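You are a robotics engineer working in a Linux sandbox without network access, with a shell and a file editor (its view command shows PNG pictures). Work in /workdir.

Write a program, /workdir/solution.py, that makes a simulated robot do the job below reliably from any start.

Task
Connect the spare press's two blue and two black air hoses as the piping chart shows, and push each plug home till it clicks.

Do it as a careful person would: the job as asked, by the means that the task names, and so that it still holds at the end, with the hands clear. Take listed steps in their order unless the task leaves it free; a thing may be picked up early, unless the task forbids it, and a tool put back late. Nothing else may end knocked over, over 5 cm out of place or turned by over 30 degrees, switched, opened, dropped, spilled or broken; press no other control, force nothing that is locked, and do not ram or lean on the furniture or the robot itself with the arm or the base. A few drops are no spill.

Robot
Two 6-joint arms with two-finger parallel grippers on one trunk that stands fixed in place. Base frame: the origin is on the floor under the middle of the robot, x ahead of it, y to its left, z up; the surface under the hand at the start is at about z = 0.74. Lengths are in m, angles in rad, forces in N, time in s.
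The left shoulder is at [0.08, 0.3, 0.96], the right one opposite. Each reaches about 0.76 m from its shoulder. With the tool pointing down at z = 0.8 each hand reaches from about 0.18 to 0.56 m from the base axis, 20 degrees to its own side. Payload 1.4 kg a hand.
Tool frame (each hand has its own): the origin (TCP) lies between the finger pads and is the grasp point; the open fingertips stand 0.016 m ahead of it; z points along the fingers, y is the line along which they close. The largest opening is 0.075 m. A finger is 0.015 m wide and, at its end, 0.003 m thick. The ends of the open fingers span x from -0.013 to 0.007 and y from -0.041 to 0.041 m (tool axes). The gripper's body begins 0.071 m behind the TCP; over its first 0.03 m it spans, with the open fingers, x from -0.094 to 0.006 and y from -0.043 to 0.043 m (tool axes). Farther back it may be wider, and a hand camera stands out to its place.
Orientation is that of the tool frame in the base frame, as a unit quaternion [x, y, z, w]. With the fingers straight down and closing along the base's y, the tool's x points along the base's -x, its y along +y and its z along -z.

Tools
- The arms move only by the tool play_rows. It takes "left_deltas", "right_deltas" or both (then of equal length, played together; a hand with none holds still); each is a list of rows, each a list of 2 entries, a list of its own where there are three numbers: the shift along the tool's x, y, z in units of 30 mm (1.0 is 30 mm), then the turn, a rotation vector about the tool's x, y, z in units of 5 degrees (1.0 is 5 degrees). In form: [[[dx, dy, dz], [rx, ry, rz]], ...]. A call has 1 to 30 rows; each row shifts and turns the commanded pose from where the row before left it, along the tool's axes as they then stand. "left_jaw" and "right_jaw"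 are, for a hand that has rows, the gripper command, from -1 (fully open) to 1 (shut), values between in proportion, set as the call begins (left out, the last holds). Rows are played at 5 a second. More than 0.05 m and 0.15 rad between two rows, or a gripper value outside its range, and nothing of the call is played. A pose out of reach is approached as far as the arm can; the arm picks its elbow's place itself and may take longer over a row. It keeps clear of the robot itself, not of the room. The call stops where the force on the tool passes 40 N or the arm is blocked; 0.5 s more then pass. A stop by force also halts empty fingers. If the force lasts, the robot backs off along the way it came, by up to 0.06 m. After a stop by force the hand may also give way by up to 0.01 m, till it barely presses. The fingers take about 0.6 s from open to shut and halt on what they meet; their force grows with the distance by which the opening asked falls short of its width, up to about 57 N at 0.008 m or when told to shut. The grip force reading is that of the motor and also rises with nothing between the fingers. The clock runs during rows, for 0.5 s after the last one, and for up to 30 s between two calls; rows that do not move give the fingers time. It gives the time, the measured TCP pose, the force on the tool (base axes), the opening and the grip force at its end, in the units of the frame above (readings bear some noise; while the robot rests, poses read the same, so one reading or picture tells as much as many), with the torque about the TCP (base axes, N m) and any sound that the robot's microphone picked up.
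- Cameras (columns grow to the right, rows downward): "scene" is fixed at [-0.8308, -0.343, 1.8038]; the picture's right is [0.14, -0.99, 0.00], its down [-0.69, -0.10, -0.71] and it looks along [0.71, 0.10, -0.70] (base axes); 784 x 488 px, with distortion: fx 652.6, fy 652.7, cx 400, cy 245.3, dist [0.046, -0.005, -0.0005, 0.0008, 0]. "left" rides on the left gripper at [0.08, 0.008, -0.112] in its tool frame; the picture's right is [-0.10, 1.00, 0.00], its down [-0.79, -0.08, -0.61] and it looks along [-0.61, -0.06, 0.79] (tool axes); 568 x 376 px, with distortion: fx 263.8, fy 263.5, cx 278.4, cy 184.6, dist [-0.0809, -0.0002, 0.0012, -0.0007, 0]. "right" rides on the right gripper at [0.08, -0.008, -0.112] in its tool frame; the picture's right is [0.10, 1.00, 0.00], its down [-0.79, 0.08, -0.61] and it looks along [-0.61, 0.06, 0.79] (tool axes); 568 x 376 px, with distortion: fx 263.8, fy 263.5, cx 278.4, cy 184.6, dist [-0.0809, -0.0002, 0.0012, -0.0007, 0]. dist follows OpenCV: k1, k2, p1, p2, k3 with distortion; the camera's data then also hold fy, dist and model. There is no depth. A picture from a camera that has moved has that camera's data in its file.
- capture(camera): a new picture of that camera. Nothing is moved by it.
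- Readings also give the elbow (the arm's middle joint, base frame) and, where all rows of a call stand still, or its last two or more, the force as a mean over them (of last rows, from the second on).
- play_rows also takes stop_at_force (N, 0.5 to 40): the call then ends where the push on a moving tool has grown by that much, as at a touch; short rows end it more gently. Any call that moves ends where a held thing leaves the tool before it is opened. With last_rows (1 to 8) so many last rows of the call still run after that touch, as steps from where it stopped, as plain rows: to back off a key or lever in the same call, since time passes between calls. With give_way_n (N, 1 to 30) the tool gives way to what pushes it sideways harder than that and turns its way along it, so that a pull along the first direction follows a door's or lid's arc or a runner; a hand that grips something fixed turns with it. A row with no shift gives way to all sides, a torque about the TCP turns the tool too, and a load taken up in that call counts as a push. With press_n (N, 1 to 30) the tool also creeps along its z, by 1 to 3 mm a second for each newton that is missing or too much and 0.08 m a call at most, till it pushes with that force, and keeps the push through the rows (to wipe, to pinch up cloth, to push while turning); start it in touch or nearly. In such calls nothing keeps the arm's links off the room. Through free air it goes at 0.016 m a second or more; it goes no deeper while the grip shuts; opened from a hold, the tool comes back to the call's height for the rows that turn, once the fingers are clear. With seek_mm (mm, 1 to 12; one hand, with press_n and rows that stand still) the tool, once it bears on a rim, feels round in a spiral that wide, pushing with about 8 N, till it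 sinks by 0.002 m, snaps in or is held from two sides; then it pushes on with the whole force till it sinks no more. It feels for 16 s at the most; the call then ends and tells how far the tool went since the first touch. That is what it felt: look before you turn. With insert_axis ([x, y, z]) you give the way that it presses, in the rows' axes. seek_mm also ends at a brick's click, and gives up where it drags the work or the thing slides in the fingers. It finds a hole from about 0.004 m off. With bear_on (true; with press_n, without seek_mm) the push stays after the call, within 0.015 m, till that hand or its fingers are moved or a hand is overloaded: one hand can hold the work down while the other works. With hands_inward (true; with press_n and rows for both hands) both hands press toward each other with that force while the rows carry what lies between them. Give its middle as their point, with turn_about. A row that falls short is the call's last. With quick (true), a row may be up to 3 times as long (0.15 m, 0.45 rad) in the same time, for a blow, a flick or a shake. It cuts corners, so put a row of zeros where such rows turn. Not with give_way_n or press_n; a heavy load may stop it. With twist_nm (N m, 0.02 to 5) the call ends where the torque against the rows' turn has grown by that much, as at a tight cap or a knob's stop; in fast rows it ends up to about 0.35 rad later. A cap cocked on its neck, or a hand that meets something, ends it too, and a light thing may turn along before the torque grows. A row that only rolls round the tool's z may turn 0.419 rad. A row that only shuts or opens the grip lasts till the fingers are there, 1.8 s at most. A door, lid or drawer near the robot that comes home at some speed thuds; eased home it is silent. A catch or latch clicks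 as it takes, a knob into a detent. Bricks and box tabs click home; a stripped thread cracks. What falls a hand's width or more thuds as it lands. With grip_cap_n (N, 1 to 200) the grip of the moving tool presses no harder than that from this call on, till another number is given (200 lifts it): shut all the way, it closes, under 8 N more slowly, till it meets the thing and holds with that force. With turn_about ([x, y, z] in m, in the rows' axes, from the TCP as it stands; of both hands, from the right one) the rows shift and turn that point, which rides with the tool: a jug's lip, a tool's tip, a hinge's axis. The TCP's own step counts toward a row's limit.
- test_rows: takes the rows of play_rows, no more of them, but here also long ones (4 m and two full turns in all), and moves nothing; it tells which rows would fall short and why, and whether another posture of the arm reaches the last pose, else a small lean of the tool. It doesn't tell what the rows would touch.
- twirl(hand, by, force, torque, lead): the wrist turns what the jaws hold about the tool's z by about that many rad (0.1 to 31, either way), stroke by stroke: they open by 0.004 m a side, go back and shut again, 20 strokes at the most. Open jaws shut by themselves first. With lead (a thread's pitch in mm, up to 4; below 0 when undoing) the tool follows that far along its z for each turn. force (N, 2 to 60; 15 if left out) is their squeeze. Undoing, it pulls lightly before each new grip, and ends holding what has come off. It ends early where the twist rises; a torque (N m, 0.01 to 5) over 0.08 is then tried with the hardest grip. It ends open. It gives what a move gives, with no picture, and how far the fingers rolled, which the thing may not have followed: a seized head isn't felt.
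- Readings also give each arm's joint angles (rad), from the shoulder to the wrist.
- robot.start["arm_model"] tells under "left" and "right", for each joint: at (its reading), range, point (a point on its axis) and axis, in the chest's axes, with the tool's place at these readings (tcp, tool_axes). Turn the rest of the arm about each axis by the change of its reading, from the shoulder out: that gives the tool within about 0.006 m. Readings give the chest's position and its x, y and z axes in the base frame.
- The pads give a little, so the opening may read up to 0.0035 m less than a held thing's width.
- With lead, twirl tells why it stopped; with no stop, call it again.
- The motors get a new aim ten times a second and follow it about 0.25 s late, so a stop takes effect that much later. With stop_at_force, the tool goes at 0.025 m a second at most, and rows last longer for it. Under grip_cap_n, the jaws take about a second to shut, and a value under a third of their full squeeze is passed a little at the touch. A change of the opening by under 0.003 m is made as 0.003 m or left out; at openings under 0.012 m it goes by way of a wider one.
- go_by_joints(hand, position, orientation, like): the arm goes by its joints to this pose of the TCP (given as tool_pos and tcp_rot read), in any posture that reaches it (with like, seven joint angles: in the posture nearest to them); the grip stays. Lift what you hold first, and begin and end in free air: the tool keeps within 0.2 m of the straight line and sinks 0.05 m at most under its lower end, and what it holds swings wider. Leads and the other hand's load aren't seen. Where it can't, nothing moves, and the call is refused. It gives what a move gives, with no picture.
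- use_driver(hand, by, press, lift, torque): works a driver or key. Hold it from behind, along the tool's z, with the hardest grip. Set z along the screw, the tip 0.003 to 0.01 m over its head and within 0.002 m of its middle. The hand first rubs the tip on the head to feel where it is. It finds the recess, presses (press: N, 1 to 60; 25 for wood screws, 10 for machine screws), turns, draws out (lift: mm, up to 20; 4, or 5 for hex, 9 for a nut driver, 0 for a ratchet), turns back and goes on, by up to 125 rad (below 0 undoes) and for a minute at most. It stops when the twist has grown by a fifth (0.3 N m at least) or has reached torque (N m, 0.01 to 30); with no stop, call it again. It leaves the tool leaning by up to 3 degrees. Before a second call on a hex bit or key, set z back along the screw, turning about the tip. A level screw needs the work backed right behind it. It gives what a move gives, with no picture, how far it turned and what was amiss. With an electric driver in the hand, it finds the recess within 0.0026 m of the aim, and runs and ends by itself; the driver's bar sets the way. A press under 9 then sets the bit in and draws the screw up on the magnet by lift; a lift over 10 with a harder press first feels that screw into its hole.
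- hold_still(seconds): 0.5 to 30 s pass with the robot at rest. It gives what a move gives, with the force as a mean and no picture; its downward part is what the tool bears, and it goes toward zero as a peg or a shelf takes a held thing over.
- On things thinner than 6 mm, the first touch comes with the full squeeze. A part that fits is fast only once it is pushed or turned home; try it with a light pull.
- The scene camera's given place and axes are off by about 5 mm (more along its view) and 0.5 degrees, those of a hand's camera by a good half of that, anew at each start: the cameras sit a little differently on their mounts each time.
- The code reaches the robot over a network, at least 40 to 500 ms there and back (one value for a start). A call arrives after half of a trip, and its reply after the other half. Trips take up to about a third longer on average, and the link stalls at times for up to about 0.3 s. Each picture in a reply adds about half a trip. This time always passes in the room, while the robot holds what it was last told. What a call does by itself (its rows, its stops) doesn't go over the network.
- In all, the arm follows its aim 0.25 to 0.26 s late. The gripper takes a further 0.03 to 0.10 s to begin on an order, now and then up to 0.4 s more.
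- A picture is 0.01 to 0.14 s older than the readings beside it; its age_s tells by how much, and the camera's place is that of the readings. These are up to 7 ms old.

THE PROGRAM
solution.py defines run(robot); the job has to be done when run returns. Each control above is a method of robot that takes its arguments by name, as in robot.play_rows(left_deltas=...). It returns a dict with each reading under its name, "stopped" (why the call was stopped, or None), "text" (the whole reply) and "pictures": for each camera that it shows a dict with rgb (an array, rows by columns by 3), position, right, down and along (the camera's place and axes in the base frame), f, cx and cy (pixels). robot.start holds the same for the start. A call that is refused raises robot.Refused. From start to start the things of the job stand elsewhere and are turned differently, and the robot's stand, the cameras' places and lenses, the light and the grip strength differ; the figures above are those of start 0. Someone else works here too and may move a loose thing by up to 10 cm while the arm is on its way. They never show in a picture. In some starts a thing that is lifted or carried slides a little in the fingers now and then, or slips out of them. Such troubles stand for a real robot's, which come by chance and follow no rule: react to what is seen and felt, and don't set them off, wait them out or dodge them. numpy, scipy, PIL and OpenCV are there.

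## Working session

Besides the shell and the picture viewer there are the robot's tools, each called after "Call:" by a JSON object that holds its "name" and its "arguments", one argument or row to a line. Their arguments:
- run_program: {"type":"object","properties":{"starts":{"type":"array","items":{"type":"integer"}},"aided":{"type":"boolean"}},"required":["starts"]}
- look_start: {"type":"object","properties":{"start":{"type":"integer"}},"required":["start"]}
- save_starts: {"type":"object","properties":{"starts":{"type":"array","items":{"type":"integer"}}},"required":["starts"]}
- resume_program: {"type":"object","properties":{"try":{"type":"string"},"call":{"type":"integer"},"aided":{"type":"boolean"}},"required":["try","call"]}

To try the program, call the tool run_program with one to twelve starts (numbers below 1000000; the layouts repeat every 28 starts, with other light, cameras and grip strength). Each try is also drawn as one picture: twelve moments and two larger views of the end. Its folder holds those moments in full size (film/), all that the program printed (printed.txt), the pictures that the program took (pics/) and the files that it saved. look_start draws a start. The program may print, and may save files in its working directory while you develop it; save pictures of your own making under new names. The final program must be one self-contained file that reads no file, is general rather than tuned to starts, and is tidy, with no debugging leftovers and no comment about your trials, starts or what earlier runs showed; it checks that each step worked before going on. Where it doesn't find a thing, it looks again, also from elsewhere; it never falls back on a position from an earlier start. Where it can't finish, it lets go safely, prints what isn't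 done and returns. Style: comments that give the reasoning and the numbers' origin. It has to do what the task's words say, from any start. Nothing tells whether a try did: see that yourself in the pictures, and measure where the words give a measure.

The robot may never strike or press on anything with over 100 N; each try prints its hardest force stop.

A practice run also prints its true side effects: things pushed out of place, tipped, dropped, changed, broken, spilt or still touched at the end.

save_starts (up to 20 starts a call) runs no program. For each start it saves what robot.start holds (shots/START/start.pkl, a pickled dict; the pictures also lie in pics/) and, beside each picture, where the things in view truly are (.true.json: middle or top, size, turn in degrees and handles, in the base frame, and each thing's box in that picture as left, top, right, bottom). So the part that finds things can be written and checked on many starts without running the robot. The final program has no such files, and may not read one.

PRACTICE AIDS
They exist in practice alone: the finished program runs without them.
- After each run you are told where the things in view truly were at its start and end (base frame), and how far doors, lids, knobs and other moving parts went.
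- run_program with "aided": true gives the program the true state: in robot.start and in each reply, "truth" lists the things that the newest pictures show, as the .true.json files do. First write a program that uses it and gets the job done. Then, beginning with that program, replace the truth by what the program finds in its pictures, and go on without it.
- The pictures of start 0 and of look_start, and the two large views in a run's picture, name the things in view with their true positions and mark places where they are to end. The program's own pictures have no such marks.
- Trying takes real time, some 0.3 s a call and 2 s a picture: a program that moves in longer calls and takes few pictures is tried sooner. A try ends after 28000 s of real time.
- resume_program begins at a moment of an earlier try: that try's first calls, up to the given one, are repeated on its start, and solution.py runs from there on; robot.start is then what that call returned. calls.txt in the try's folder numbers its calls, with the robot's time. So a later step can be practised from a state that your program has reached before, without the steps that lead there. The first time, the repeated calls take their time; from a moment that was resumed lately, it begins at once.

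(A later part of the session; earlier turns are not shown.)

```bash
cd /workdir && cat src/60_plan.py src/65_hands.py
```

```text
# ---------------------------------------------------------------- planning holds

HOME = 0.01  # how deep the nose goes into a port
SEAT_PITCHES = np.array([12, 6, 18, 24, 0]) * DEG  # the best first
HOVER = 0.06  # from so high above its grip the camera sees a plug clear of the fingers
REGRIP = 3.0  # the cost of one more grip; a finger that has to land on another hose costs about 1.5


def grip_frame(place, heading, flip, pitch, roll=0.0):
    """The tool's frame round a lying plug, with the fingertips on the table. With flip, the hand faces its hose.

    The more upright the fingers, the farther back they must hold for their slanting edges to clear the press.
    """
    behind = 3 * MM - 0.01 * pitch if flip else 0.013 - 0.022 * max(pitch, 0)
    p = place - behind * level(np.asarray(heading))
    p[..., 2] = TABLE + FINGERTIP * np.cos(pitch) + FINGER_BACK * np.abs(np.sin(pitch))
    return frame(attitude(heading + flip * np.pi, pitch, roll), p)


def usual_hold(flip, pitch):
    """A plug's frame in tool axes after such a grip."""
    place = np.array([0, 0, LYING_Z])
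    return inverse(grip_frame(place, 0.0, flip, pitch)) @ frame(np.eye(3), place)


def port_frame(port, depth):
    """A plug's frame in the press's, with its tip that far inside the port."""
    return frame(spin(2, np.pi / 2), mouth(port) + np.multiply.outer(np.asarray(depth) - TIP, [0, 1, 0]))


def seat_room(bench, hand, port, pitch):
    """The hand's clearance while it seats a plug; below 0 if it can't."""
    held = usual_hold(0, pitch)
    poses = bench.press @ port_frame(port, [-0.005, 0]) @ inverse(held)
    q = bench.arms[hand].angles(poses[-1])
    if joint_room(q) < 0.06:
        return -1
    aim = q + jacobian(hand, q, held[:3, 3]).T @ bench.press[:3, 1] * 22 / STIFFNESS
    return bench.clearance(hand, poses, 0.014).min() if joint_room(aim + [0, 0, 0.15, 0, 0, 0]) > 0.03 else -1


def seaters(bench, port):
    """The hands and pitches that can seat a plug in the port, each with a cost."""
    ways = {}
    for hand in SIDE:
        # Far from the shoulder and across its line, the wrist gives more under the push.
        offset = apply(inverse(bench.press), arm_base(hand)) - mouth(port)
        awkward = 3 * max(np.hypot(*offset[:2]) - 0.42, 0) + 0.4 * abs(offset[0] / np.hypot(*offset[:2]))
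        for i, pitch in enumerate(SEAT_PITCHES):
            room = seat_room(bench, hand, port, pitch)
            if room > 0.001:
                ways[hand, pitch] = awkward + 0.1 * i + tightness(room)
    return ways


def tightness(room):
    """A cost for coming that near to a fixture. The platform's place is known to about 5 mm."""
    return np.where(room > 0.001, 1.5 * rescale(room, 0.016, 0) ** 2, np.inf)


def strain(q, slack):
    """A cost for joints that come within slack of their ends. Nearly stretched, the arm also sags and follows badly."""
    elbow = np.nan_to_num(q[..., 2])
    return np.where(elbow > 0.8, rescale(joint_room(q), slack, 0.05) + 2 * rescale(elbow, 1.2, 0.8), np.inf)


class Grip:
    """A way to take a plug."""

    def __init__(self, plug, hand, flip, pitch, roll):
        self.plug, self.hand, self.flip, self.pitch, self.roll = plug, hand, flip, pitch, roll

    def frame(self, pose, aside=0.0):
        return grip_frame(apply(pose, (0, aside, 0)), heading_of(pose[:3, 0]), self.flip, self.pitch, self.roll)


def grips_for(bench, plug):
    """Every way to take the plug that keeps the hand clear, with its cost."""
    opening, aside = plug.faces[0] - plug.faces[1], np.mean(plug.faces)
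    for hand in SIDE:
        for flip in (0, 1):
            grips = [Grip(plug, hand, flip, pitch, roll) for pitch in (*SEAT_PITCHES, -10 * DEG)
                     for roll in (0.0, -10 * DEG, 10 * DEG)]
            poses = np.array([grip.frame(plug.pose, aside) for grip in grips])
            room = np.minimum(*(bench.clearance(hand, shifted(poses, z * UP), opening) for z in (0, HOVER)))
            for grip, pose, cost in zip(grips, poses, tightness(room) + strain(bench.arms[hand].angles(poses), 0.25)):
                camera = pose @ bench.arms[hand].mount
                if np.isfinite(cost) and not behind_platform(plug.pose, shifted(camera, (HOVER - 0.01) * UP)):
                    yield grip, (cost + 1.5 * plug.crowding + 3 * abs(grip.roll) + abs(grip.pitch - SEAT_PITCHES[0])
                                 + 3 * (1 - plug.score) + 0.7 * behind_platform(plug.pose, camera) + bench.failures(grip))


class Spots:
    """Places and headings at which a plug may be laid down, each with a cost.

    A hose is like two stiff legs, 0.2 m long, with a weak spring between them. Let down from above, it comes
    to lie as a V of about 70 degrees, with its other leg on the side to which it bends.
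    """

    def __init__(self, bench, bend, anchor=None):
        self.bench, self.bend, self.anchor = bench, bend, anchor
        u, v, turn = (a.ravel() for a in np.meshgrid(np.arange(-0.52, 0.53, 0.04), np.arange(-0.28, 0.17, 0.04),
                                                     np.arange(-180, 180, 15) * DEG))
        frames = bench.press @ frame(spin(2, turn + np.pi / 2), np.c_[u, v, np.full(len(u), LYING_Z - TABLE)])
        mate = frame(spin(2, bend * 70 * DEG), (-0.13, bend * 0.19, 0))
        around, leg = patch((-35, 0, 35), (-30, 0, 30)), patch((-70, -115, -160, -205), (-15, 15))
        parts = [(around, 8, 8), (leg, 2, 5)]  # points, and the costs of finding a hose and of finding no room there
        if bend and anchor is None:
            parts += [(apply(mate, 1.5 * around), 2, 10), (apply(mate, leg), 1.5, 5)]
        table = np.maximum(bench.ground['table'], 0.6 * (1 - bench.ground['seen']))
        filled = cv2.morphologyEx(table, cv2.MORPH_CLOSE, np.ones((9, 9)))  # as it would be without hoses
        hoses, off = np.minimum(6 * blur(rescale(filled - table, 0.15, 0.6), 8), 1), 1 - blur(filled, 4)
        cost = np.zeros(len(u))
        for points, crossing, lost in parts:
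            X = points @ np.swapaxes(frames[:, :3, :3], 1, 2) + frames[:, None, :3, 3]
            cost += (crossing * hoses[cells_of(X)] + lost * np.maximum(off[cells_of(X)], rescale(bench.room(X), 0.03, 0))).mean(1)
        if anchor is not None:  # its bend has to stay about in front of that port
            bend_at = apply(bench.press, mouth(anchor) - [0, LEG, 0])
            cost += 40 * (np.linalg.norm(frames[:, :3, 3] - LEG * frames[:, :3, 0] - bend_at, axis=1) - 0.06).clip(0)
        keep = np.argsort(cost)[:2500]
        self.frames, self.cost, self.u, self.v, self.turn = frames[keep], cost[keep], u[keep], v[keep], turn[keep]
        self.known = {}

    def reach(self, hand, flip, pitch, sway=0.0):
        """The cost of having the hand round a plug at each spot, if the plug is turned by up to sway."""
        if (hand, flip, pitch, sway) not in self.known:
            costs = []
            for turn in {-sway, sway}:
                poses = grip_frame(self.frames[:, :3, 3], heading_of(self.frames[:, :3, 0]) + turn, flip, pitch)
                costs.append(tightness(self.bench.clearance(hand, poses, 0.03) - 0.015)
                             + strain(self.bench.arms[hand].angles(poses), 0.4))
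            self.known[hand, flip, pitch, sway] = np.max(costs, axis=0)
        return self.known[hand, flip, pitch, sway]

    def staging(self, port):
        """The cost of each spot as the one from which a plug is taken to the port."""
        side = np.sign(PORT_U[port])
        hands = {hand for hand, _ in seaters(self.bench, port)} or set(SIDE)
        cost = self.cost + np.min([self.reach(hand, 0, SEAT_PITCHES[0], 25 * DEG) for hand in hands], axis=0)
        if self.anchor is not None:
            return cost
        cost = cost + 0.4 * np.abs(self.turn) + 3 * np.abs(self.v + 0.06) + 3 * np.abs(side * self.u - 0.34)
        return np.where(side * self.u > 0.23, cost, np.inf)

    def best(self, grip, port):
        """Where to lay a plug held so, on its way to the port: a frame, and the cost with all further grips."""
        final, here = self.staging(port), self.reach(grip.hand, grip.flip, grip.pitch)
        # Failing a staging spot, any spot will do from which another grip reaches one.
        onward = [self.cost + self.reach(hand, flip, SEAT_PITCHES[0], 25 * DEG) + REGRIP
                  + (self.reach(hand, flip, SEAT_PITCHES[0]) + final).min() for hand in SIDE for flip in (0, 1)]
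        total = here + np.min([final, *onward], axis=0)
        return self.frames[total.argmin()], total.min() + REGRIP


# ---------------------------------------------------------------- handling a plug

HIGH_Z, LOW_Z = 1.03, 0.84  # at the first a hose hangs clear of the table, at the second it trails on it
LOOKS_FARTHER = 2.3 * MM  # than it is: light and blur make a held plug look thin


class Handling:
    """One hand's dealings with one plug."""

    def __init__(self, bench, grip):
        self.bench, self.grip, self.colour = bench, grip, grip.plug.colour
        self.arm = bench.use(grip.hand)
        self.bias = np.eye(4)  # what a fit in the hand is off by, where it has only the plug's size to go by

    def sight(self, known, within):
        """Looks for the plug again. Returns it with its frame fitted finely, and whether it showed."""
        shot = self.bench.look(self.arm)
        close = [plug for plug in self.bench.loose if plug.colour == self.colour and plug.pose[:3, 0] @ known.pose[:3, 0] > 0.7
                 and np.linalg.norm(plug.place - known.place) < within and plug.shot is shot]
        if not close and behind_platform(known.pose, shot.pose):
            return known, True
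        plug = min(close, key=lambda plug: np.linalg.norm(plug.place - known.place), default=known)
        pose, found = fit_plug(shot, self.colour, shot.pose, plug.pose, LYING, (4, 3, 2, 1.5) if close else (9, 6, 4, 3, 2, 1.5))
        if found > 0.4:
            plug.pose = pose
        return plug, bool(close) or found > 0.4

    def touch_down(self, goal):
        """Lowers the hand in small steps till it no longer follows. Returns whether it has met something."""
        arm, stalls = self.arm, 0
        for height in np.arange(4, -22, -3.5) * MM:
            before = arm.pose[2, 3]
            arm.follow([shifted(goal, height * UP)], 0.012, free=False)
            stalled = before - arm.pose[2, 3] < 1.2 * MM and arm.pose[2, 3] > goal[2, 3] + height + 2.5 * MM
            stalls = stalls + 1 if stalled else 0
            if stalls == 2:  # friction alone may hold it up for one step
                arm.follow([shifted(goal, (height + 4 * MM) * UP)], 0.012, free=False)
                return True
        return False

    def take(self):
        bench, arm, grip = self.bench, self.arm, self.grip
        plug = grip.plug
        bench.travel(arm, shifted(grip.frame(plug.pose), HOVER * UP), 0.03)
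        plug, showed = self.sight(plug, 0.035)
        if not showed:
            raise Setback('the plug is not where it was')
        grip.plug = plug
        opening, aside = plug.faces[0] - plug.faces[1], np.mean(plug.faces)
        goal = grip.frame(plug.pose, aside)
        if bench.clearance(arm.hand, goal[None], opening)[0] < MM:
            raise Setback('there is no room for the hand')
        arm.follow([shifted(goal, 0.045 * UP), shifted(goal, 0.024 * UP)], 0.015, opening)
        plug, _ = self.sight(plug, 0.015)
        for attempt in range(4):
            if attempt:
                arm.follow([shifted(arm.pose, 0.016 * UP)], 0.012)
            goal = grip.frame(plug.pose, aside)
            arm.settle(shifted(goal, 0.016 * UP), 1.2 * MM)
            arm.follow([shifted(goal, 0.008 * UP)], 0.012, free=False)
            if not self.touch_down(goal):
                raise Setback('the fingers find no table')
            if bench.room(arm.pose[:3, 3] - 0.01 * UP) > 0.012:
                bench.touched_table(arm)
            plug, _ = self.sight(plug, 0.015)
            miss = untwist(inverse(arm.pose) @ grip.frame(plug.pose, aside))
            if abs(miss[3]) < 3 * MM and abs(miss[4]) < 4 * MM and abs(miss[2]) < 10 * DEG:
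                break
        bench.forget_hose(plug)
        # The plug lies on what the fingertips rest on, which may be other hoses.
        ray = unit(plug.place - (arm.pose @ arm.mount)[:3, 3])
        guess = inverse(arm.pose) @ shifted(plug.pose, ray / ray[2] * (lowest_tip(arm.pose, arm.opening) - TABLE))
        arm.grip(SHUT)
        # The pads centre the plug and turn it along themselves.
        along = unit(guess[:3, 0] * [1, 0, 1])
        across = np.array([0, np.sign(guess[1, 1]), 0])
        arm.held = frame(np.c_[along, across, np.cross(along, across)], guess[:3, 3] * [1, 0, 1])
        if not 0.0095 < arm.opening < 0.016:
            raise Setback('the fingers hold no plug, or more than one')
        arm.follow([shifted(arm.pose, z * UP) for z in (0.015, 0.04)], 0.012)
        if behind_platform(arm.pose @ arm.held, arm.pose @ arm.mount):
            arm.follow([shifted(arm.pose, 0.04 * UP)], 0.012)
        shot = arm.look()  # out of the hand's deep shadow
        arm.held, found = fit_plug(shot, self.colour, arm.mount, arm.held, PINCHED)
        if found < 0.35:
            raise Setback('the plug does not show in the fingers')
        # Its size in the picture tells its distance only roughly; a gross error shows, though.
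        by_size = fit_plug(shot, self.colour, arm.mount, arm.held, SLID)[0]
        farther = self.ray @ (by_size - arm.held)[:3, 3] - LOOKS_FARTHER
        if abs(farther) > 3.5 * MM:
            arm.held = shifted(arm.held, farther * self.ray)
        self.note_hold(shot)

    @property
    def ray(self):
        """From the camera toward the held plug, in tool axes."""
        return unit((self.arm.held - self.arm.mount)[:3, 3])

    @property
    def tip(self):
        return apply(self.arm.held, (TIP, 0, 0))

    def note_hold(self, shot):
        """Notes how the plug looks where it is known to be, so that sliding can be told and measured."""
        arm = self.arm
        self.bias = inverse(fit_plug(shot, self.colour, arm.mount, arm.held, SLID)[0]) @ arm.held
        self.mark = cone_shift(shot, self.colour, inverse(arm.held) @ arm.mount)

    def check_hold(self, shot):
        """Allows for it if the plug has slid in the fingers."""
        arm = self.arm
        if arm.opening < 0.0095:
            raise Setback('the plug has slipped out')
        if abs(cone_shift(shot, self.colour, inverse(arm.held) @ arm.mount) - self.mark) > 0.7:
            held, found = fit_plug(shot, self.colour, arm.mount, arm.held, SLID, (10, 6, 4, 3, 2, 1.5))
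            if found > 0.5:
                arm.held = held @ self.bias
                self.mark = cone_shift(shot, self.colour, inverse(arm.held) @ arm.mount)

    def release(self):
        arm = self.arm
        arm.relax()
        arm.grip(0.023)
        arm.held = None
        arm.follow([shifted(arm.pose, z * UP) for z in (0.01, 0.025, 0.05)], 0.015, free=False)

    def lay(self, spot, high=True):
        """Lays the hose down with the plug at that frame, drawing it in so that the rest trails behind."""
        bench, arm = self.bench, self.arm
        goal = self.grip.frame(spot)
        runs = shifted(goal, np.array([-back * spot[:3, 0] + z * UP for back, z in ((0.1, 0.17), (0.09, 0.09), (0.06, 0.04), (0.02, 0.02))]))
        for _ in range(5):  # a shorter run, where the hand has no room for all of it
            tight = bench.clearance(arm.hand, runs, 0.014) < 0.012
            runs[:, :2, 3] += 0.4 * tight.any() * (goal[:2, 3] - runs[:, :2, 3])
        bench.travel(arm, runs[0], None, HIGH_Z if high else LOW_Z, 0.03 if high else 0.11, 0.03)
        if arm.opening < 0.0095:
            raise Setback('the plug has slipped out')
        arm.follow([*runs[1:], shifted(goal, 0.01 * UP)], 0.015)
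        self.touch_down(goal)
        self.release()

    def depth(self, port, free=True, search=False):
        """The held plug's tip relative to the port's mouth, and the press's frame as a new picture has it."""
        arm, shot = self.arm, self.bench.look(self.arm, search)
        if free:  # at the port, its ring spoils the plug's outline
            self.check_hold(shot)
        if shot.view is None and not search:
            raise Setback('the press is not where it was')
        press = self.bench.press if shot.view is None else arm.pose @ arm.mount @ inverse(shot.view)
        return apply(inverse(press) @ arm.pose, self.tip) - mouth(port), press

    def line_up(self, port, offset):
        """Brings the tip before the port by sight. Returns the tool's frame for the first touch, and the way in."""
        arm = self.arm
        for depth, within in ((-0.005, 1.5 * MM), (-0.004, 0.7 * MM), (-0.003, 0.7 * MM), (-0.003, 1 * MM)):
            tip, press = self.depth(port, depth == -0.005)
            line = shifted(press @ port_frame(port, 0) @ inverse(arm.held), press[:3, :3] @ offset)
            if np.hypot(*(tip - offset)[::2]) < within and tip[1] > -0.0065 and depth > -0.005:
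                break
            if self.bench.clearance(arm.hand, line[None], 0.014)[0] < -5 * MM:
                raise Setback('the plug sits badly in the fingers')
            arm.settle(shifted(line, depth * press[:3, 1]), 0.5 * MM, self.tip, 3)
        return line, press[:3, 1]

    def feed(self, line, way):
        """Moves along the line till the plug meets something. A push through free air would swing the tip upward."""
        arm = self.arm
        for depth in np.arange(-1, 14, 2) * MM:
            goal = shifted(line, depth * way)
            arm.follow([goal], 0.012, free=False)
            if way @ (apply(goal, self.tip) - apply(arm.pose, self.tip)) > 2.8 * MM:
                return

    def hold_at(self, port, height):
        """Moves the hand up or down with the nose in the bore, which turns the plug between the pads.

        Returns the tool's frame for a push from there, and the way in.
        """
        arm, extra = self.arm, 0
        for _ in range(4):
            tip, press = self.depth(port, False)
            miss = height - tip[2]
            if abs(miss) < 0.5 * MM:
                break
            arm.follow([shifted(arm.pose, (miss + extra) * UP)], 0.012, free=False)
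            extra += 0.5 * miss
        return shifted(press @ port_frame(port, 0) @ inverse(arm.held), height * UP), press[:3, 1]

    def press_home(self, port, snaps):
        """Pushes ever harder till the plug snaps in, but not so hard that the press slides away.

        A straight plug takes 18 to 21 N, and one cocked by 4 degrees more than the press stands at its ends.
        The hand's height decides that and is known to a millimetre only, so several heights are tried.
        """
        arm, most, slid = self.arm, 25 if abs(PORT_U[port]) < 0.1 else 22, 0
        for height in np.array([0.9, 2.6, -0.8, 4.2]) * MM:
            if arm.snaps > snaps or slid > 0.012:
                return
            line, way = self.hold_at(port, height)
            last = np.inf
            for force in np.arange(17, most, 1.5):
                # The soft wrist would ride up under a level push, and leaning on the press helps to hold it.
                arm.push(line, self.tip, *[force * (way - 0.25 * UP)] * 4, 13 * way)
                now = way @ apply(arm.pose, self.tip)
                if arm.snaps > snaps:
                    return
                if now - last > 5 * MM:
                    most, slid = max(force, 20.1), slid + now - last
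                    self.bench.press_slid(port, now - last)
                    break
                last = now

    def approach(self, port):
        """Brings the plug down in front of the port, looking on the way."""
        bench, arm = self.bench, self.arm
        for _ in range(3):
            for gap in np.arange(12, 4, -1) * MM:
                goal = bench.press @ port_frame(port, -gap) @ inverse(arm.held)
                if bench.clearance(arm.hand, goal[None], 0.014)[0] > 0.008:
                    break
            bench.travel(arm, shifted(goal, 0.05 * UP), None, LOW_Z, 0.11, 0.025)
            tip, press = self.depth(port, search=True)
            if arm.shot.view is not None and np.linalg.norm(tip - [0, -gap, 0.05]) < 0.025:
                break
        else:
            raise Setback('the port is not where it was')
        for height in (0.025, 0.0):
            above = press @ port_frame(port, -gap) @ inverse(arm.held)
            arm.follow([shifted(above, (height + 0.012) * UP), shifted(above, height * UP)], 0.012)
            if height:
                _, press = self.depth(port)

    def seat(self, port):
        bench, arm = self.bench, self.arm
        self.approach(port)
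        snaps = arm.snaps
        for offset in np.array([(0, 0, 0), (0, 0, 0), (0, 0, -2.5), (0, 0, 2.5), (2, 0, 0), (-2, 0, 0)]) * MM:
            line, way = self.line_up(port, offset)
            self.feed(line, way)
            tips = []
            for forces in ((4,), (8, 13)):
                for force in forces:
                    arm.push(line, self.tip, force * way)
                tips.append(self.depth(port, False)[0])
            # In the bore it gains 1.6 to 4 mm between these pushes, on the rim 0.6 mm at most.
            entered = arm.snaps > snaps or tips[1][1] - tips[0][1] > 1.3 * MM
            if entered:
                self.press_home(port, snaps)
                if arm.snaps > snaps:
                    bench.plugged.add(port)
                    self.release()
                    return
            arm.relax()
            for _ in range(1 + entered):
                arm.follow([shifted(arm.pose, -0.007 * way)], 0.012, free=False)
            if entered:
                break  # the plug has turned in the fingers, so it is gripped anew
            # It stood on the port's rim, which tells how far from the camera the tip really is.
            ray = unit(self.tip - arm.mount[:3, 3])
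            arm.held = shifted(arm.held, ray * np.clip(-tips[0][1] / (way @ arm.pose[:3, :3] @ ray), -0.01, 0.01))
            self.note_hold(arm.look())
        raise Setback(f'the plug does not go into port {port}')

    def give_up(self, anchor):
        """After a setback: lays down a plug that is still held, where it can be taken again, and lifts the hand."""
        bench, arm, grip = self.bench, self.arm, self.grip
        arm.relax()
        if arm.held is not None and 0.0095 < arm.opening < 0.016 and arm.pose[2, 3] > TABLE + 0.03:
            spots = Spots(bench, 0, anchor)
            cost = spots.cost + spots.reach(grip.hand, grip.flip, grip.pitch, 15 * DEG)
            cost = cost + 6 * np.linalg.norm(spots.frames[:, :3, 3] - grip.plug.place, axis=1)
            cost = cost + np.abs(wrap(heading_of(spots.frames[:, :3, 0]) - heading_of(grip.plug.pose[:3, 0])))
            self.lay(spots.frames[cost.argmin()], False)
        elif arm.held is not None or arm.pose[2, 3] < TRAVEL_Z:
            self.release()
```

```bash
cd /workdir && cat src/70_job.py dev/hook.py dev/build.sh dev/v.sh; cat dev/ed.py; ls dev runs
```

```text
# ---------------------------------------------------------------- the job

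# The piping chart: each hose's colour, its port on a cylinder and its port on the valve.
HOSES = (('black', 'LEFT B', '3'), ('black', 'RIGHT B', '4'), ('blue', 'LEFT A', '1'), ('blue', 'RIGHT A', '2'))
MOST_SHIFT = 0.04  # the press may be moved by 5 cm, and seating the plugs may add a little


def viewpoint(hand, place, height=0.96, turn=0.0, pitch=0.0):
    """A tool frame from which the camera has the place on the table above the fingers in its picture."""
    x, y = place[:2] - arm_base(hand)[:2]
    return from_polar(hand, np.array([np.clip(np.arctan2(y, x), -2.3, 2.3), np.clip(np.hypot(x, y) - 0.02, 0.24, 0.43),
                                      height, turn, pitch, 0.0]))


class Job:
    def __init__(self, robot):
        self.bench = Bench(robot)
        self.last_end = {}  # for each colour, the end of the press toward which a hose was moved last
        self.moves = dict.fromkeys(PORT_U, 0)  # how often a plug has been laid ready for each port

    def calibrate_cameras(self):
        for arm in self.bench.arms.values():
            arm.mount, _ = fit_mount(arm.look(), arm.given_mount)

    def find_press(self):
        bench = self.bench
        for bearing in (None, -30, 40, 0, 75, -55):
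            for hand, arm in bench.arms.items():
                if bearing is not None:
                    bench.use(hand)
                    bench.travel(arm, from_polar(hand, np.array([bearing * DEG * SIDE[hand], 0.25, 0.99, 0, 0, 0])), 0.02)
                if bench.look(arm, search=True).view is not None:
                    return
        raise Setback('the press is nowhere to be seen')

    def calibrate_arms(self):
        bench = self.bench
        for hand in sorted(SIDE, key=lambda hand: np.linalg.norm(bench.place[:2] - arm_base(hand)[:2])):
            if np.linalg.norm(bench.place[:2] - arm_base(hand)[:2]) < 0.62:
                arm = bench.use(hand)
                for u, height, turn, pitch in ((-0.1, 0.95, 0, 0), (0, 0.92, 30, 10), (0.1, 0.95, 0, 0), (0, 0.92, -30, 0)):
                    bench.travel(arm, viewpoint(hand, apply(bench.press, (u, -0.03, 0)), height, turn * DEG, pitch * DEG), 0.02)
                    bench.look(arm, search=True)
        bench.chart = bench.press

    def zone(self, us, vs):
        """Points that cover that part of the table, in the press's frame."""
        u, v = np.meshgrid(np.arange(min(us), max(us) + MM, 0.025), np.arange(min(vs), max(vs) + MM, 0.025))
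        X = apply(self.bench.press, np.c_[u.ravel(), v.ravel(), np.full(u.size, LYING_Z - TABLE)])
        return X[self.bench.room(X) > 0]

    def scan(self, X, enough=lambda: False, least=0.03):
        """Looks at the points from above, each time from where most of the rest shows."""
        bench, views = self.bench, []
        for hand, arm in bench.arms.items():
            poses = from_polar(hand, np.array([(SIDE[hand] * bearing * DEG, distance, 0.96, turn * DEG, 0, 0) for bearing in range(-60, 136, 15)
                                               for distance in (0.23, 0.3, 0.37, 0.44) for turn in (-60, 0, 60)]))
            for pose in poses[(bench.clearance(hand, poses, 0.02) > 0.04) & (poses[:, 1, 3] * SIDE[hand] > -0.05)]:
                camera = pose @ arm.mount
                # A plug has to show as a whole.
                shown = np.linalg.norm(X - camera[:3, 3], axis=1) < 0.45
                for d in patch((-20, 20), (-20, 20)):
                    shown &= bench.in_sight(arm.shot, X + d, camera)
                views.append((arm, pose, shown))
        rest = np.ones(len(X), bool)
        while not enough():
            arm, pose, shown = max(views, key=lambda view: (view[2] & rest).mean() / (1 + np.linalg.norm(view[0].pose[:3, 3] - view[1][:3, 3])))
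            if (shown & rest).mean() <= least:
                return
            bench.travel(bench.use(arm.hand), pose, 0.02)
            bench.look(arm)
            rest &= ~shown

    def choose(self, plugs, port, direct, anchor):
        """The best way to bring one of the plugs nearer to the port: a grip, and where to lay it, or None to seat it."""
        bench, options, grips = self.bench, [], []
        ways, side = seaters(bench, port) if direct else {}, np.sign(PORT_U[port])
        for plug in plugs:
            path, bend = bench.trace(plug)
            # Once this plug is seated, the other has to lie beyond the press's end, where the hand has room.
            # It does if the hose bends that way and is drawn in from there. Each move in vain makes that count less.
            u, v, _ = apply(inverse(bench.press), path[-1]) - mouth(port) + [0, LEG, 0]
            fuss = 0 if anchor else np.clip(9 - 1.5 * self.moves[port], 0, 6)
            inward, inside = fuss * (bend == side), fuss * rescale(np.arctan2(side * u, v), 35 * DEG, 10 * DEG)
            for grip, cost in grips_for(bench, plug):
                grips.append((cost + 0.5 * inward, grip, bend))
                if (grip.hand, grip.pitch) in ways and not grip.flip and not grip.roll:
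                    options.append((cost + ways[grip.hand, grip.pitch] + max(inward, inside), grip, None))
        if not options or min(option[0] for option in options) > REGRIP:
            best = {(grip.hand, grip.flip, bend): (cost, grip) for cost, grip, bend in sorted(grips, key=lambda item: -item[0])}
            spots = {bend: Spots(bench, bend, anchor) for _, _, bend in best}
            for (_, _, bend), (cost, grip) in best.items():
                spot, more = spots[bend].best(grip, port)
                options.append((cost + more, grip, spot))
        if not options or not np.isfinite(min(option[0] for option in options)):
            raise Setback('no plug can be taken')
        return min(options, key=lambda option: option[0])[1:]

    def bring(self, plugs, port, direct=False, anchor=None):
        """Moves one of the plugs toward the port, and with direct into it, if that suits. anchor holds its other end."""
        bench = self.bench
        grip, spot = self.choose(plugs, port, direct, anchor)
        handling, before = Handling(bench, grip), grip.plug.place
        try:
            handling.take()
            if spot is None:
                handling.seat(port)
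            else:
                self.moves[port] += 1
                handling.lay(spot, anchor is None)
        except Setback:
            bench.failed.append(grip)
            handling.give_up(anchor)
            raise
        X = self.zone((-0.56, 0.56), (-0.4, 0.16))
        after = apply(bench.press, mouth(port)) if spot is None else spot[:3, 3]
        self.stale = X[(np.linalg.norm(X - before, axis=1) < 0.17) | (np.linalg.norm(X - after, axis=1) < 0.3)]

    def room_wanted(self):
        """How far each end of the press should go back for the hand to fit between the ports and the platform."""
        bench, start = self.bench, self.bench.place
        ports = [port for port in PORT_U if port not in bench.plugged]
        best = -np.inf, None
        for left, right in sorted(np.ndindex(9, 9), key=lambda steps: sum(steps) + max(steps)):
            left, right = 0.006 * left, 0.006 * right
            moved = bench.chart @ frame(spin(2, (right - left) / 0.36), (0, (left + right) / 2, 0))
            if left + right > 2 * MOST_SHIFT:
                continue
            bench.place = np.r_[moved[:2, 3], heading_of(moved[:3, 0])]
            room = min(max(seat_room(bench, hand, port, SEAT_PITCHES[1]) for hand in SIDE) for port in ports)
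            best = max(best, (room, (left, right)))
            if room > 0.011:
                break
        bench.place = start
        return best[1]

    def shove(self, port, distance):
        """Slides one end of the press back, with the side of the shut fingers against that port's fitting."""
        bench, way, options = self.bench, self.bench.press[:3, 1], []
        for hand in SIDE:
            for facing in (1, -1):
                point = np.array([-3, 4.5 * facing, 6]) * MM
                for pitch in (0.0, 12 * DEG, -8 * DEG):
                    R = attitude(heading_of(facing * bench.press[:3, 0]), pitch)
                    line = frame(R, apply(bench.press, mouth(port)) - R @ point)
                    q = bench.arms[hand].angles(shifted(line, distance * way))
                    room = bench.clearance(hand, shifted(line, np.outer([-0.012], way)), SHUT)[0]
                    if room > 0.002 and joint_room(q) > 0:
                        aim = q + jacobian(hand, q, point).T @ way * 24 / STIFFNESS
                        options.append((min(room, 0.012) * 40 + min(joint_room(aim), 0.4) - abs(pitch), hand, line, point))
        if not options:
            raise Setback('the press cannot be reached')
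        _, hand, line, point = max(options, key=lambda option: option[0])
        arm, near = bench.use(hand), -0.009 * way
        bench.travel(arm, shifted(line, near + 0.06 * UP), SHUT)
        before = bench.press
        bench.look(arm)
        line = bench.press @ inverse(before) @ line
        arm.follow([shifted(line, near + z * UP) for z in (0.03, 0.012)], 0.012)
        arm.settle(shifted(line, near), 1.5 * MM)
        arm.follow([line], 0.012, free=False)
        for force in (4, 9, 13):
            arm.push(line, point, force * way)
        start = last = way @ apply(arm.pose, point)
        for _ in range(40):  # the force eases off as the press moves, or it would run on
            arm.push(line, point, force * way)
            now = way @ apply(arm.pose, point)
            if now - start > distance + 0.3 * MM * (force - 13) or force > 26:
                break
            force, last = force + 0.9 - 0.11 * (now - last) / MM - 0.4 * (now - start > 4 * MM), now
        arm.relax()
        arm.follow([shifted(arm.pose, -0.012 * way), shifted(arm.pose, -0.012 * way + 0.05 * UP)], 0.012, free=False)
        bench.press_slid(port, max(now - start, 0))
        self.look_at_press(arm, PORT_U[port] / 2)

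    def look_at_press(self, arm, u=0.0):
        bench = self.bench
        for turn in (0, 30, -30):
            bench.travel(arm, viewpoint(arm.hand, apply(bench.press, (u, -0.03, 0)), 0.95, turn * DEG), 0.02)
            if bench.look(arm, search=True).view is not None:
                return
        raise Setback('the press is out of sight')

    def make_room(self):
        bench, wanted = self.bench, np.array(self.room_wanted())
        for _ in range(8):
            now = inverse(bench.chart) @ bench.press
            short = wanted - apply(now, [(-0.18, 0, 0), (0.18, 0, 0)])[:, 1]
            room = min(max(seat_room(bench, hand, port, SEAT_PITCHES[1]) for hand in SIDE) for port in PORT_U)
            spare = MOST_SHIFT - np.linalg.norm(now[:2, 3])
            if room > 0.009 or short.max() < 0.003 or spare < 0.004:
                return
            self.shove(('LEFT A', 'RIGHT A')[short.argmax()], min(short.max() + 0.004, 0.03, spare / 0.5))

    def across(self, plug):
        return apply(inverse(self.bench.press), plug.place)[0]

    def separate(self, colour, plugs):
        """Works toward having one hose of the colour at each end of the press. Returns False if that is so.

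        There is then no doubt which plugs belong together, and no hose has to be dragged past the ports.
        """
        ports = {np.sign(PORT_U[outer]): outer for kind, outer, _ in HOSES if kind == colour}
        ends = {side: [plug for plug in plugs if side * self.across(plug) > 0] for side in ports}
        full = max(ports, key=lambda side: (len(ends[side]), side != self.last_end.get(colour)))
        many, few = ends[full], ends[-full]
        gap, a, b = min(((np.linalg.norm(a.place - b.place), a, b) for a in many for b in few),
                        key=lambda pair: pair[0], default=(np.inf, None, None))
        if not few:
            chosen, end = many, -full
        elif len(many) > 2:
            chosen, end = few + [min(many, key=lambda plug: np.linalg.norm(plug.bend - b.bend))], -full
        elif gap < (0.2 if len(plugs) == 4 else 0.3):
            chosen, end = ([a], full) if abs(self.across(a)) < abs(self.across(b)) else (few, -full)
        else:
            return False
        self.last_end[colour] = end
        self.bring(chosen, ports[end])
        return True

    def step(self):
        """Does the next thing that is wanted. Returns False when nothing is."""
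        bench = self.bench
        # Black first, as its ports lie between the blue ones, and the hose that was moved last, as it lies on top.
        hoses = sorted(HOSES, key=lambda hose: (hose[0] != 'black', np.sign(PORT_U[hose[1]]) != self.last_end.get(hose[0])))
        for colour, outer, inner in hoses:
            if inner in bench.plugged:
                continue
            plugs = [plug for plug in bench.loose if plug.colour == colour]
            # The outer port comes first, so that the other plug trails on the open table beyond the press's end.
            if outer in bench.plugged:
                bend = apply(bench.press, mouth(outer) - [0, LEG, 0])
                mates = [plug for plug in plugs if np.linalg.norm(plug.bend - bend) < 0.24]
                self.bring(sorted(mates, key=lambda plug: np.linalg.norm(plug.bend - bend))[:1], inner, True, outer)
            elif any(port in bench.plugged for kind, _, port in HOSES if kind == colour):
                self.bring(plugs, outer, True)
            elif not self.separate(colour, plugs):
                self.bring([plug for plug in plugs if self.across(plug) * PORT_U[outer] > 0], outer, True)
            return True
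        return False

    def run(self):
        bench = self.bench
        self.calibrate_cameras()
        self.find_press()
        self.calibrate_arms()
        self.make_room()
        self.stale = self.zone((-0.52, 0.52), (-0.36, 0.12))
        setbacks = 0
        while setbacks < 6 and sum(self.moves.values()) < 16:
            try:
                self.scan(self.stale, least=0.015)
                if not self.step():
                    break
            except Setback as why:
                print(why)
                setbacks += 1
                self.stale = self.zone((-0.52, 0.52), (-0.36, 0.12))
        for arm in bench.arms.values():
            bench.park(arm)


# ================= development only
import pickle as _pk, traceback as _tb, time as _time, sys as _sys
np.set_printoptions(precision=4,suppress=True,linewidth=200)
LOG=[];NOW={'n':0,'truth':None};_OUT=open('log.txt','w')
def say(*a): print('[%d]'%NOW['n'],*[np.round(x,4) if isinstance(x,(float,np.floating)) else x for x in a],file=_OUT,flush=True)
class Tap:
    def __init__(s,r): s._r=r;s.start=r.start;s.Refused=r.Refused
    def __getattr__(s,k):
        f=getattr(s._r,k)
        def g(**a):
            r=f(**a);NOW['n']+=1
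            if k=='capture': NOW['truth']=r.get('truth');NOW['pic']=r['pictures'][a['camera']]
            else:
                x=[l for l in r['text'].split('\n') if not l.startswith(('left_','right_','chest','time','stops so')) and 'allow a turn' not in l and 'was blocked' not in l]
                if x: say('   >',[l[:150] for l in x])
            return r
        return g
_look=Arm.look
def _logged(arm):
    sh=_look(arm);b=NOW['bench']
    LOG.append(dict(n=NOW['n'],hand=arm.hand,pic={k:v for k,v in NOW['pic'].items() if k!='rgb'},png=cv2.imencode('.png',NOW['pic']['rgb'])[1],pose=sh.pose,view=None,opening=sh.opening,mount=arm.mount,q=arm.q,error=arm.error,place=b.place,truth=NOW['truth'],tool=arm.pose,plugged=set(b.plugged),held=arm.held))
    return sh
Arm.look=_logged
def _wrap(cls,name,before=None,after=None):
    f=getattr(cls,name)
    def g(s,*a,**k):
        if before: before(s,*a,**k)
        r=f(s,*a,**k)
        if after: after(s,r,*a,**k)
        return r
    setattr(cls,name,g)
def _b(s,r,*a,**k): NOW['bench']=s
_wrap(Bench,'__init__',after=_b)
def _b(s,r,*a,**k): LOG[-1].update(pose=r.pose,view=r.view,place=s.place)
_wrap(Bench,'look',after=_b)
def _dir(t):
    y=(t['yaw']-90)*DEG;s=np.sin(t['tilt']*DEG);d=np.array([np.cos(y)*s,np.sin(y)*s,-np.cos(t['tilt']*DEG)]);return d*np.sign(d@NOW['bench'].press[:3,1])
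def uvh(T): b=NOW['bench'];u,v,z=apply(inverse(b.press),T[:3,3])*1e3;return '(%d,%d,%d)'%(u,v,wrap(heading_of(T[:3,0])-b.place[2]-np.pi/2)/DEG)
def loose(): return ' '.join(p.colour[2]+uvh(p.pose)+'%.1f'%p.crowding for p in NOW['bench'].loose)
def true_plug(c):
    T=[t for t in NOW['truth'] or [] if 'plug' in t['name']]
    return min(T,key=lambda t:np.linalg.norm(t['centre']-c)) if T else None
def true_press():
    T=[t for t in NOW['truth'] or [] if t['name']=='spare press']
    return frame(spin(2,T[0]['yaw']*DEG),[*T[0]['centre'][:2],.74]) if T else None
def _b(s,r,port,*a,**k):
    t=true_plug((s.arm.pose@s.arm.held)[:3,3]);P=true_press();x=''
    if t and P is not None: x=' true %s dir %s press %s'%(((apply(inverse(P),t['centre']+.02*_dir(t))-mouth(port))*1e3).round(1),(_dir(t)@P[:3,:3]/DEG)[::2].round(),(P[:2,3]*1e3).round())
    say('  tip',(r[0]*1e3).round(1),((inverse(r[1])@s.arm.pose@s.arm.held)[:3,0]/DEG)[::2].round(),'' if LOG[-1]['view'] is not None else 'NOVIEW',x)
_wrap(Handling,'depth',after=_b)
def _a(s): g=s.grip;say('take',g.plug.colour,uvh(g.plug.pose),g.hand,'flip',g.flip,'pitch %d roll %d'%(round(g.pitch/DEG),round(g.roll/DEG)),'crowd %.2f'%g.plug.crowding)
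def _b(s,r):
    a=s.arm;t=true_plug((a.pose@a.held)[:3,3])
    say(' held',(a.held[:3,3]*1e3).round(1),'tilt %.1f'%(np.arcsin((a.pose@a.held)[2,0])/DEG),'true',t and (t['tilt']-90,t['centre'][2]),'w',a.opening,'bias',(s.bias[:3,3]*1e3).round(1),'faces',np.array(s.grip.plug.faces)*1e3,'crowd %.2f'%s.grip.plug.crowding)
_wrap(Handling,'take',_a,_b)
_wrap(Handling,'lay',lambda s,spot,*a,**k:say('lay',uvh(spot),a))
_wrap(Handling,'seat',lambda s,port:say('seat',port))
_wrap(Handling,'touch_down',after=lambda s,r,goal:(not r or abs(s.arm.pose[2,3]-goal[2,3])>.003) and say('  touch',r,((s.arm.pose[:3,3]-goal[:3,3])*1e3).round(1)))
def _a(s,*a): s._h=s.arm.held
def _b(s,r,*a):
    if s._h is not s.arm.held: say('  SLID',(untwist(inverse(s._h)@s.arm.held)/np.repeat([DEG,MM],3)).round(1))
_wrap(Handling,'check_hold',_a,_b)
def _b(s,r,line,point,force,*a): NOW['F']=np.linalg.norm(force[:2]);NOW.setdefault('pushes',[]).append('%.0f:%.1f%s'%(NOW['F'],1e3*unit(force*[1,1,0])@(apply(s.pose,point)-apply(line,point)),('/%.0f'%(1e3*(apply(s.pose,point)-apply(line,point))[2]))+('B' if r else '')))
_wrap(Arm,'push',after=_b)
_wrap(Arm,'relax',lambda s:NOW.get('pushes') and say('  pushes',*NOW.pop('pushes')))
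_wrap(Job,'scan',after=lambda s,r,*a,**k:say('scan',loose()))
def save(): _pk.dump(LOG,open('log.pkl','wb'))
VERB=False
def _b(s,r,poses,*a,**k):
    if VERB: say('    follow',((s.pose[:3,3]-poses[-1][:3,3])*1e3).round(1),'dq',((s.q-s.joints(poses)[-1])*1e3).round(),'turn',((s.joints(poses)[-1]-s._q)*1e3).round(),'lag',(s.lag*1e3).round().ravel().astype(int))
def _a(s,*a,**k): s._q=s.q
_wrap(Arm,'follow',_a,_b)
def _b(s,r,port,d):
    b=s.bench;P=true_press();say('shoved',port,d,'F',NOW.get('F'),'moved',(untwist(inverse(b.chart)@b.press)/np.repeat([DEG,MM],3))[2:5].round(1),'err',None if P is None else ((b.press-P)[:2,3]*1e3).round(1),'room',[round(1e3*max(seat_room(b,h,p,SEAT_PITCHES[1]) for h in SIDE)) for p in PORT_U])
_wrap(Job,'shove',after=_b)
_wrap(Job,'room_wanted',after=lambda s,r:say('room wanted',r))
_si=Setback.__init__
def _b(s,why): _si(s,why);say('SETBACK',why,[f.name for f in _tb.extract_stack()[-7:-1] if f.name!='g'],'openings',[a.opening for a in NOW['bench'].arms.values()])
Setback.__init__=_b
def _b(s,r,plugs,port,*a): say('choose',port,a,'of',len(plugs),'bend',s.bench.trace(r[0].plug)[1])
_wrap(Job,'choose',after=_b)
def _b(s,r,line,way): a=s.arm;t=apply(a.held,(TIP,0,0));say('  fed',((apply(a.pose,t)-apply(line,t))@s.bench.press[:3,:3]*1e3).round(1))
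_wrap(Handling,'feed',after=_b)
def run(robot):
    robot=Tap(robot);j=Job(robot);t0=_time.process_time()
    try: j.run()
    except Exception: _tb.print_exc(file=_sys.stdout,limit=-3)
    print('plugged',sorted(j.bench.plugged),'cpu %d'%(_time.process_time()-t0));save()
cd /workdir; cat src/*.py dev/hook.py $1 > solution.py; python3 -m pyflakes solution.py 2>/dev/null | grep -v redefinition | head; python3 -c "compile(open('solution.py').read(),'s','exec')"
# v.sh RUN [from [to]]: short view of a log
awk -F'[][]' -v a=${2:-0} -v b=${3:-99999} '$2>=a && $2<=b' /workdir/runs/$1/log.txt | grep -v "  fed\|choose\|  tip\|heard: snap" | sed 's/ w 0.01.*crowd/ crowd/; s/openings.*//' | cut -c1-${W:-190}
def sub(f,a,b):
    f='/workdir/src/'+f if '/' not in f else f
    s=open(f).read();assert s.count(a)==1,(f,a,s.count(a));open(f,'w').write(s.replace(a,b))
def cut(f,a,b,new):
    f='/workdir/src/'+f if '/' not in f else f
    s=open(f).read();i=s.index(a);j=s.index(b,i) if b else len(s);open(f,'w').write(s[:i]+new+s[j:])
dev:
ba.pkl
ba2.pkl
build.sh
cam.py
e1.py
e10.py
e11.py
e12.py
e13.py
e2.py
e3.py
e4.py
e5.py
e6.py
e7.py
e8.py
e9.py
ed.py
explib.py
hook.py
kin0.py
last.py
lay2.py
layouts.py
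lib.py
lib2.py
m.png
maps.py
montage.py
p1.py
p10.py
p11.py
p12.py
p13.py
p14.py
p15.py
p2.py
p3.py
p4.py
p5.py
p6.py
p7.py
p8.py
p9.py
pm.py
q1.py
q2.py
q3.py
q4.py
q5.py
q6.py
q7.py
q8.py
stops.pkl
t1.py
t10.py
t11.py
t12.py
t13.py
t2.py
t3.py
t4.py
t5.py
t6.py
t7.py
t8.py
t9.py
v.sh
v1.py
v2.py
v3.py
v4.py
v5.py
v6.py
v7.py
v8.py
x1.py
x2.py
x3.py
x4.py
x5.py
z.png

runs:
003_start2
004_start7
005_start7
006_start14
007_start2
008_start2
009_start2
010_start2
011_start2
012_start2
013_start2
014_start2
015_start13
016_start2
017_start0
017_start13
017_start2
018_start0
018_start10
018_start13
018_start14
018_start2
019_start32
019_start39
019_start46
019_start55
020_start2
021_start2
022_start2
023_start2
024_start0
024_start13
024_start2
025_start13
026_start0
026_start13
026_start2
027_start0
028_start0
029_start0
030_start0
031_start0
031_start13
031_start2
032_start2
033_start2
034_start2
035_start2
036_start1
036_start13
036_start2
036_start3
036_start5
036_start6
036_start7
036_start9
037_start3
```

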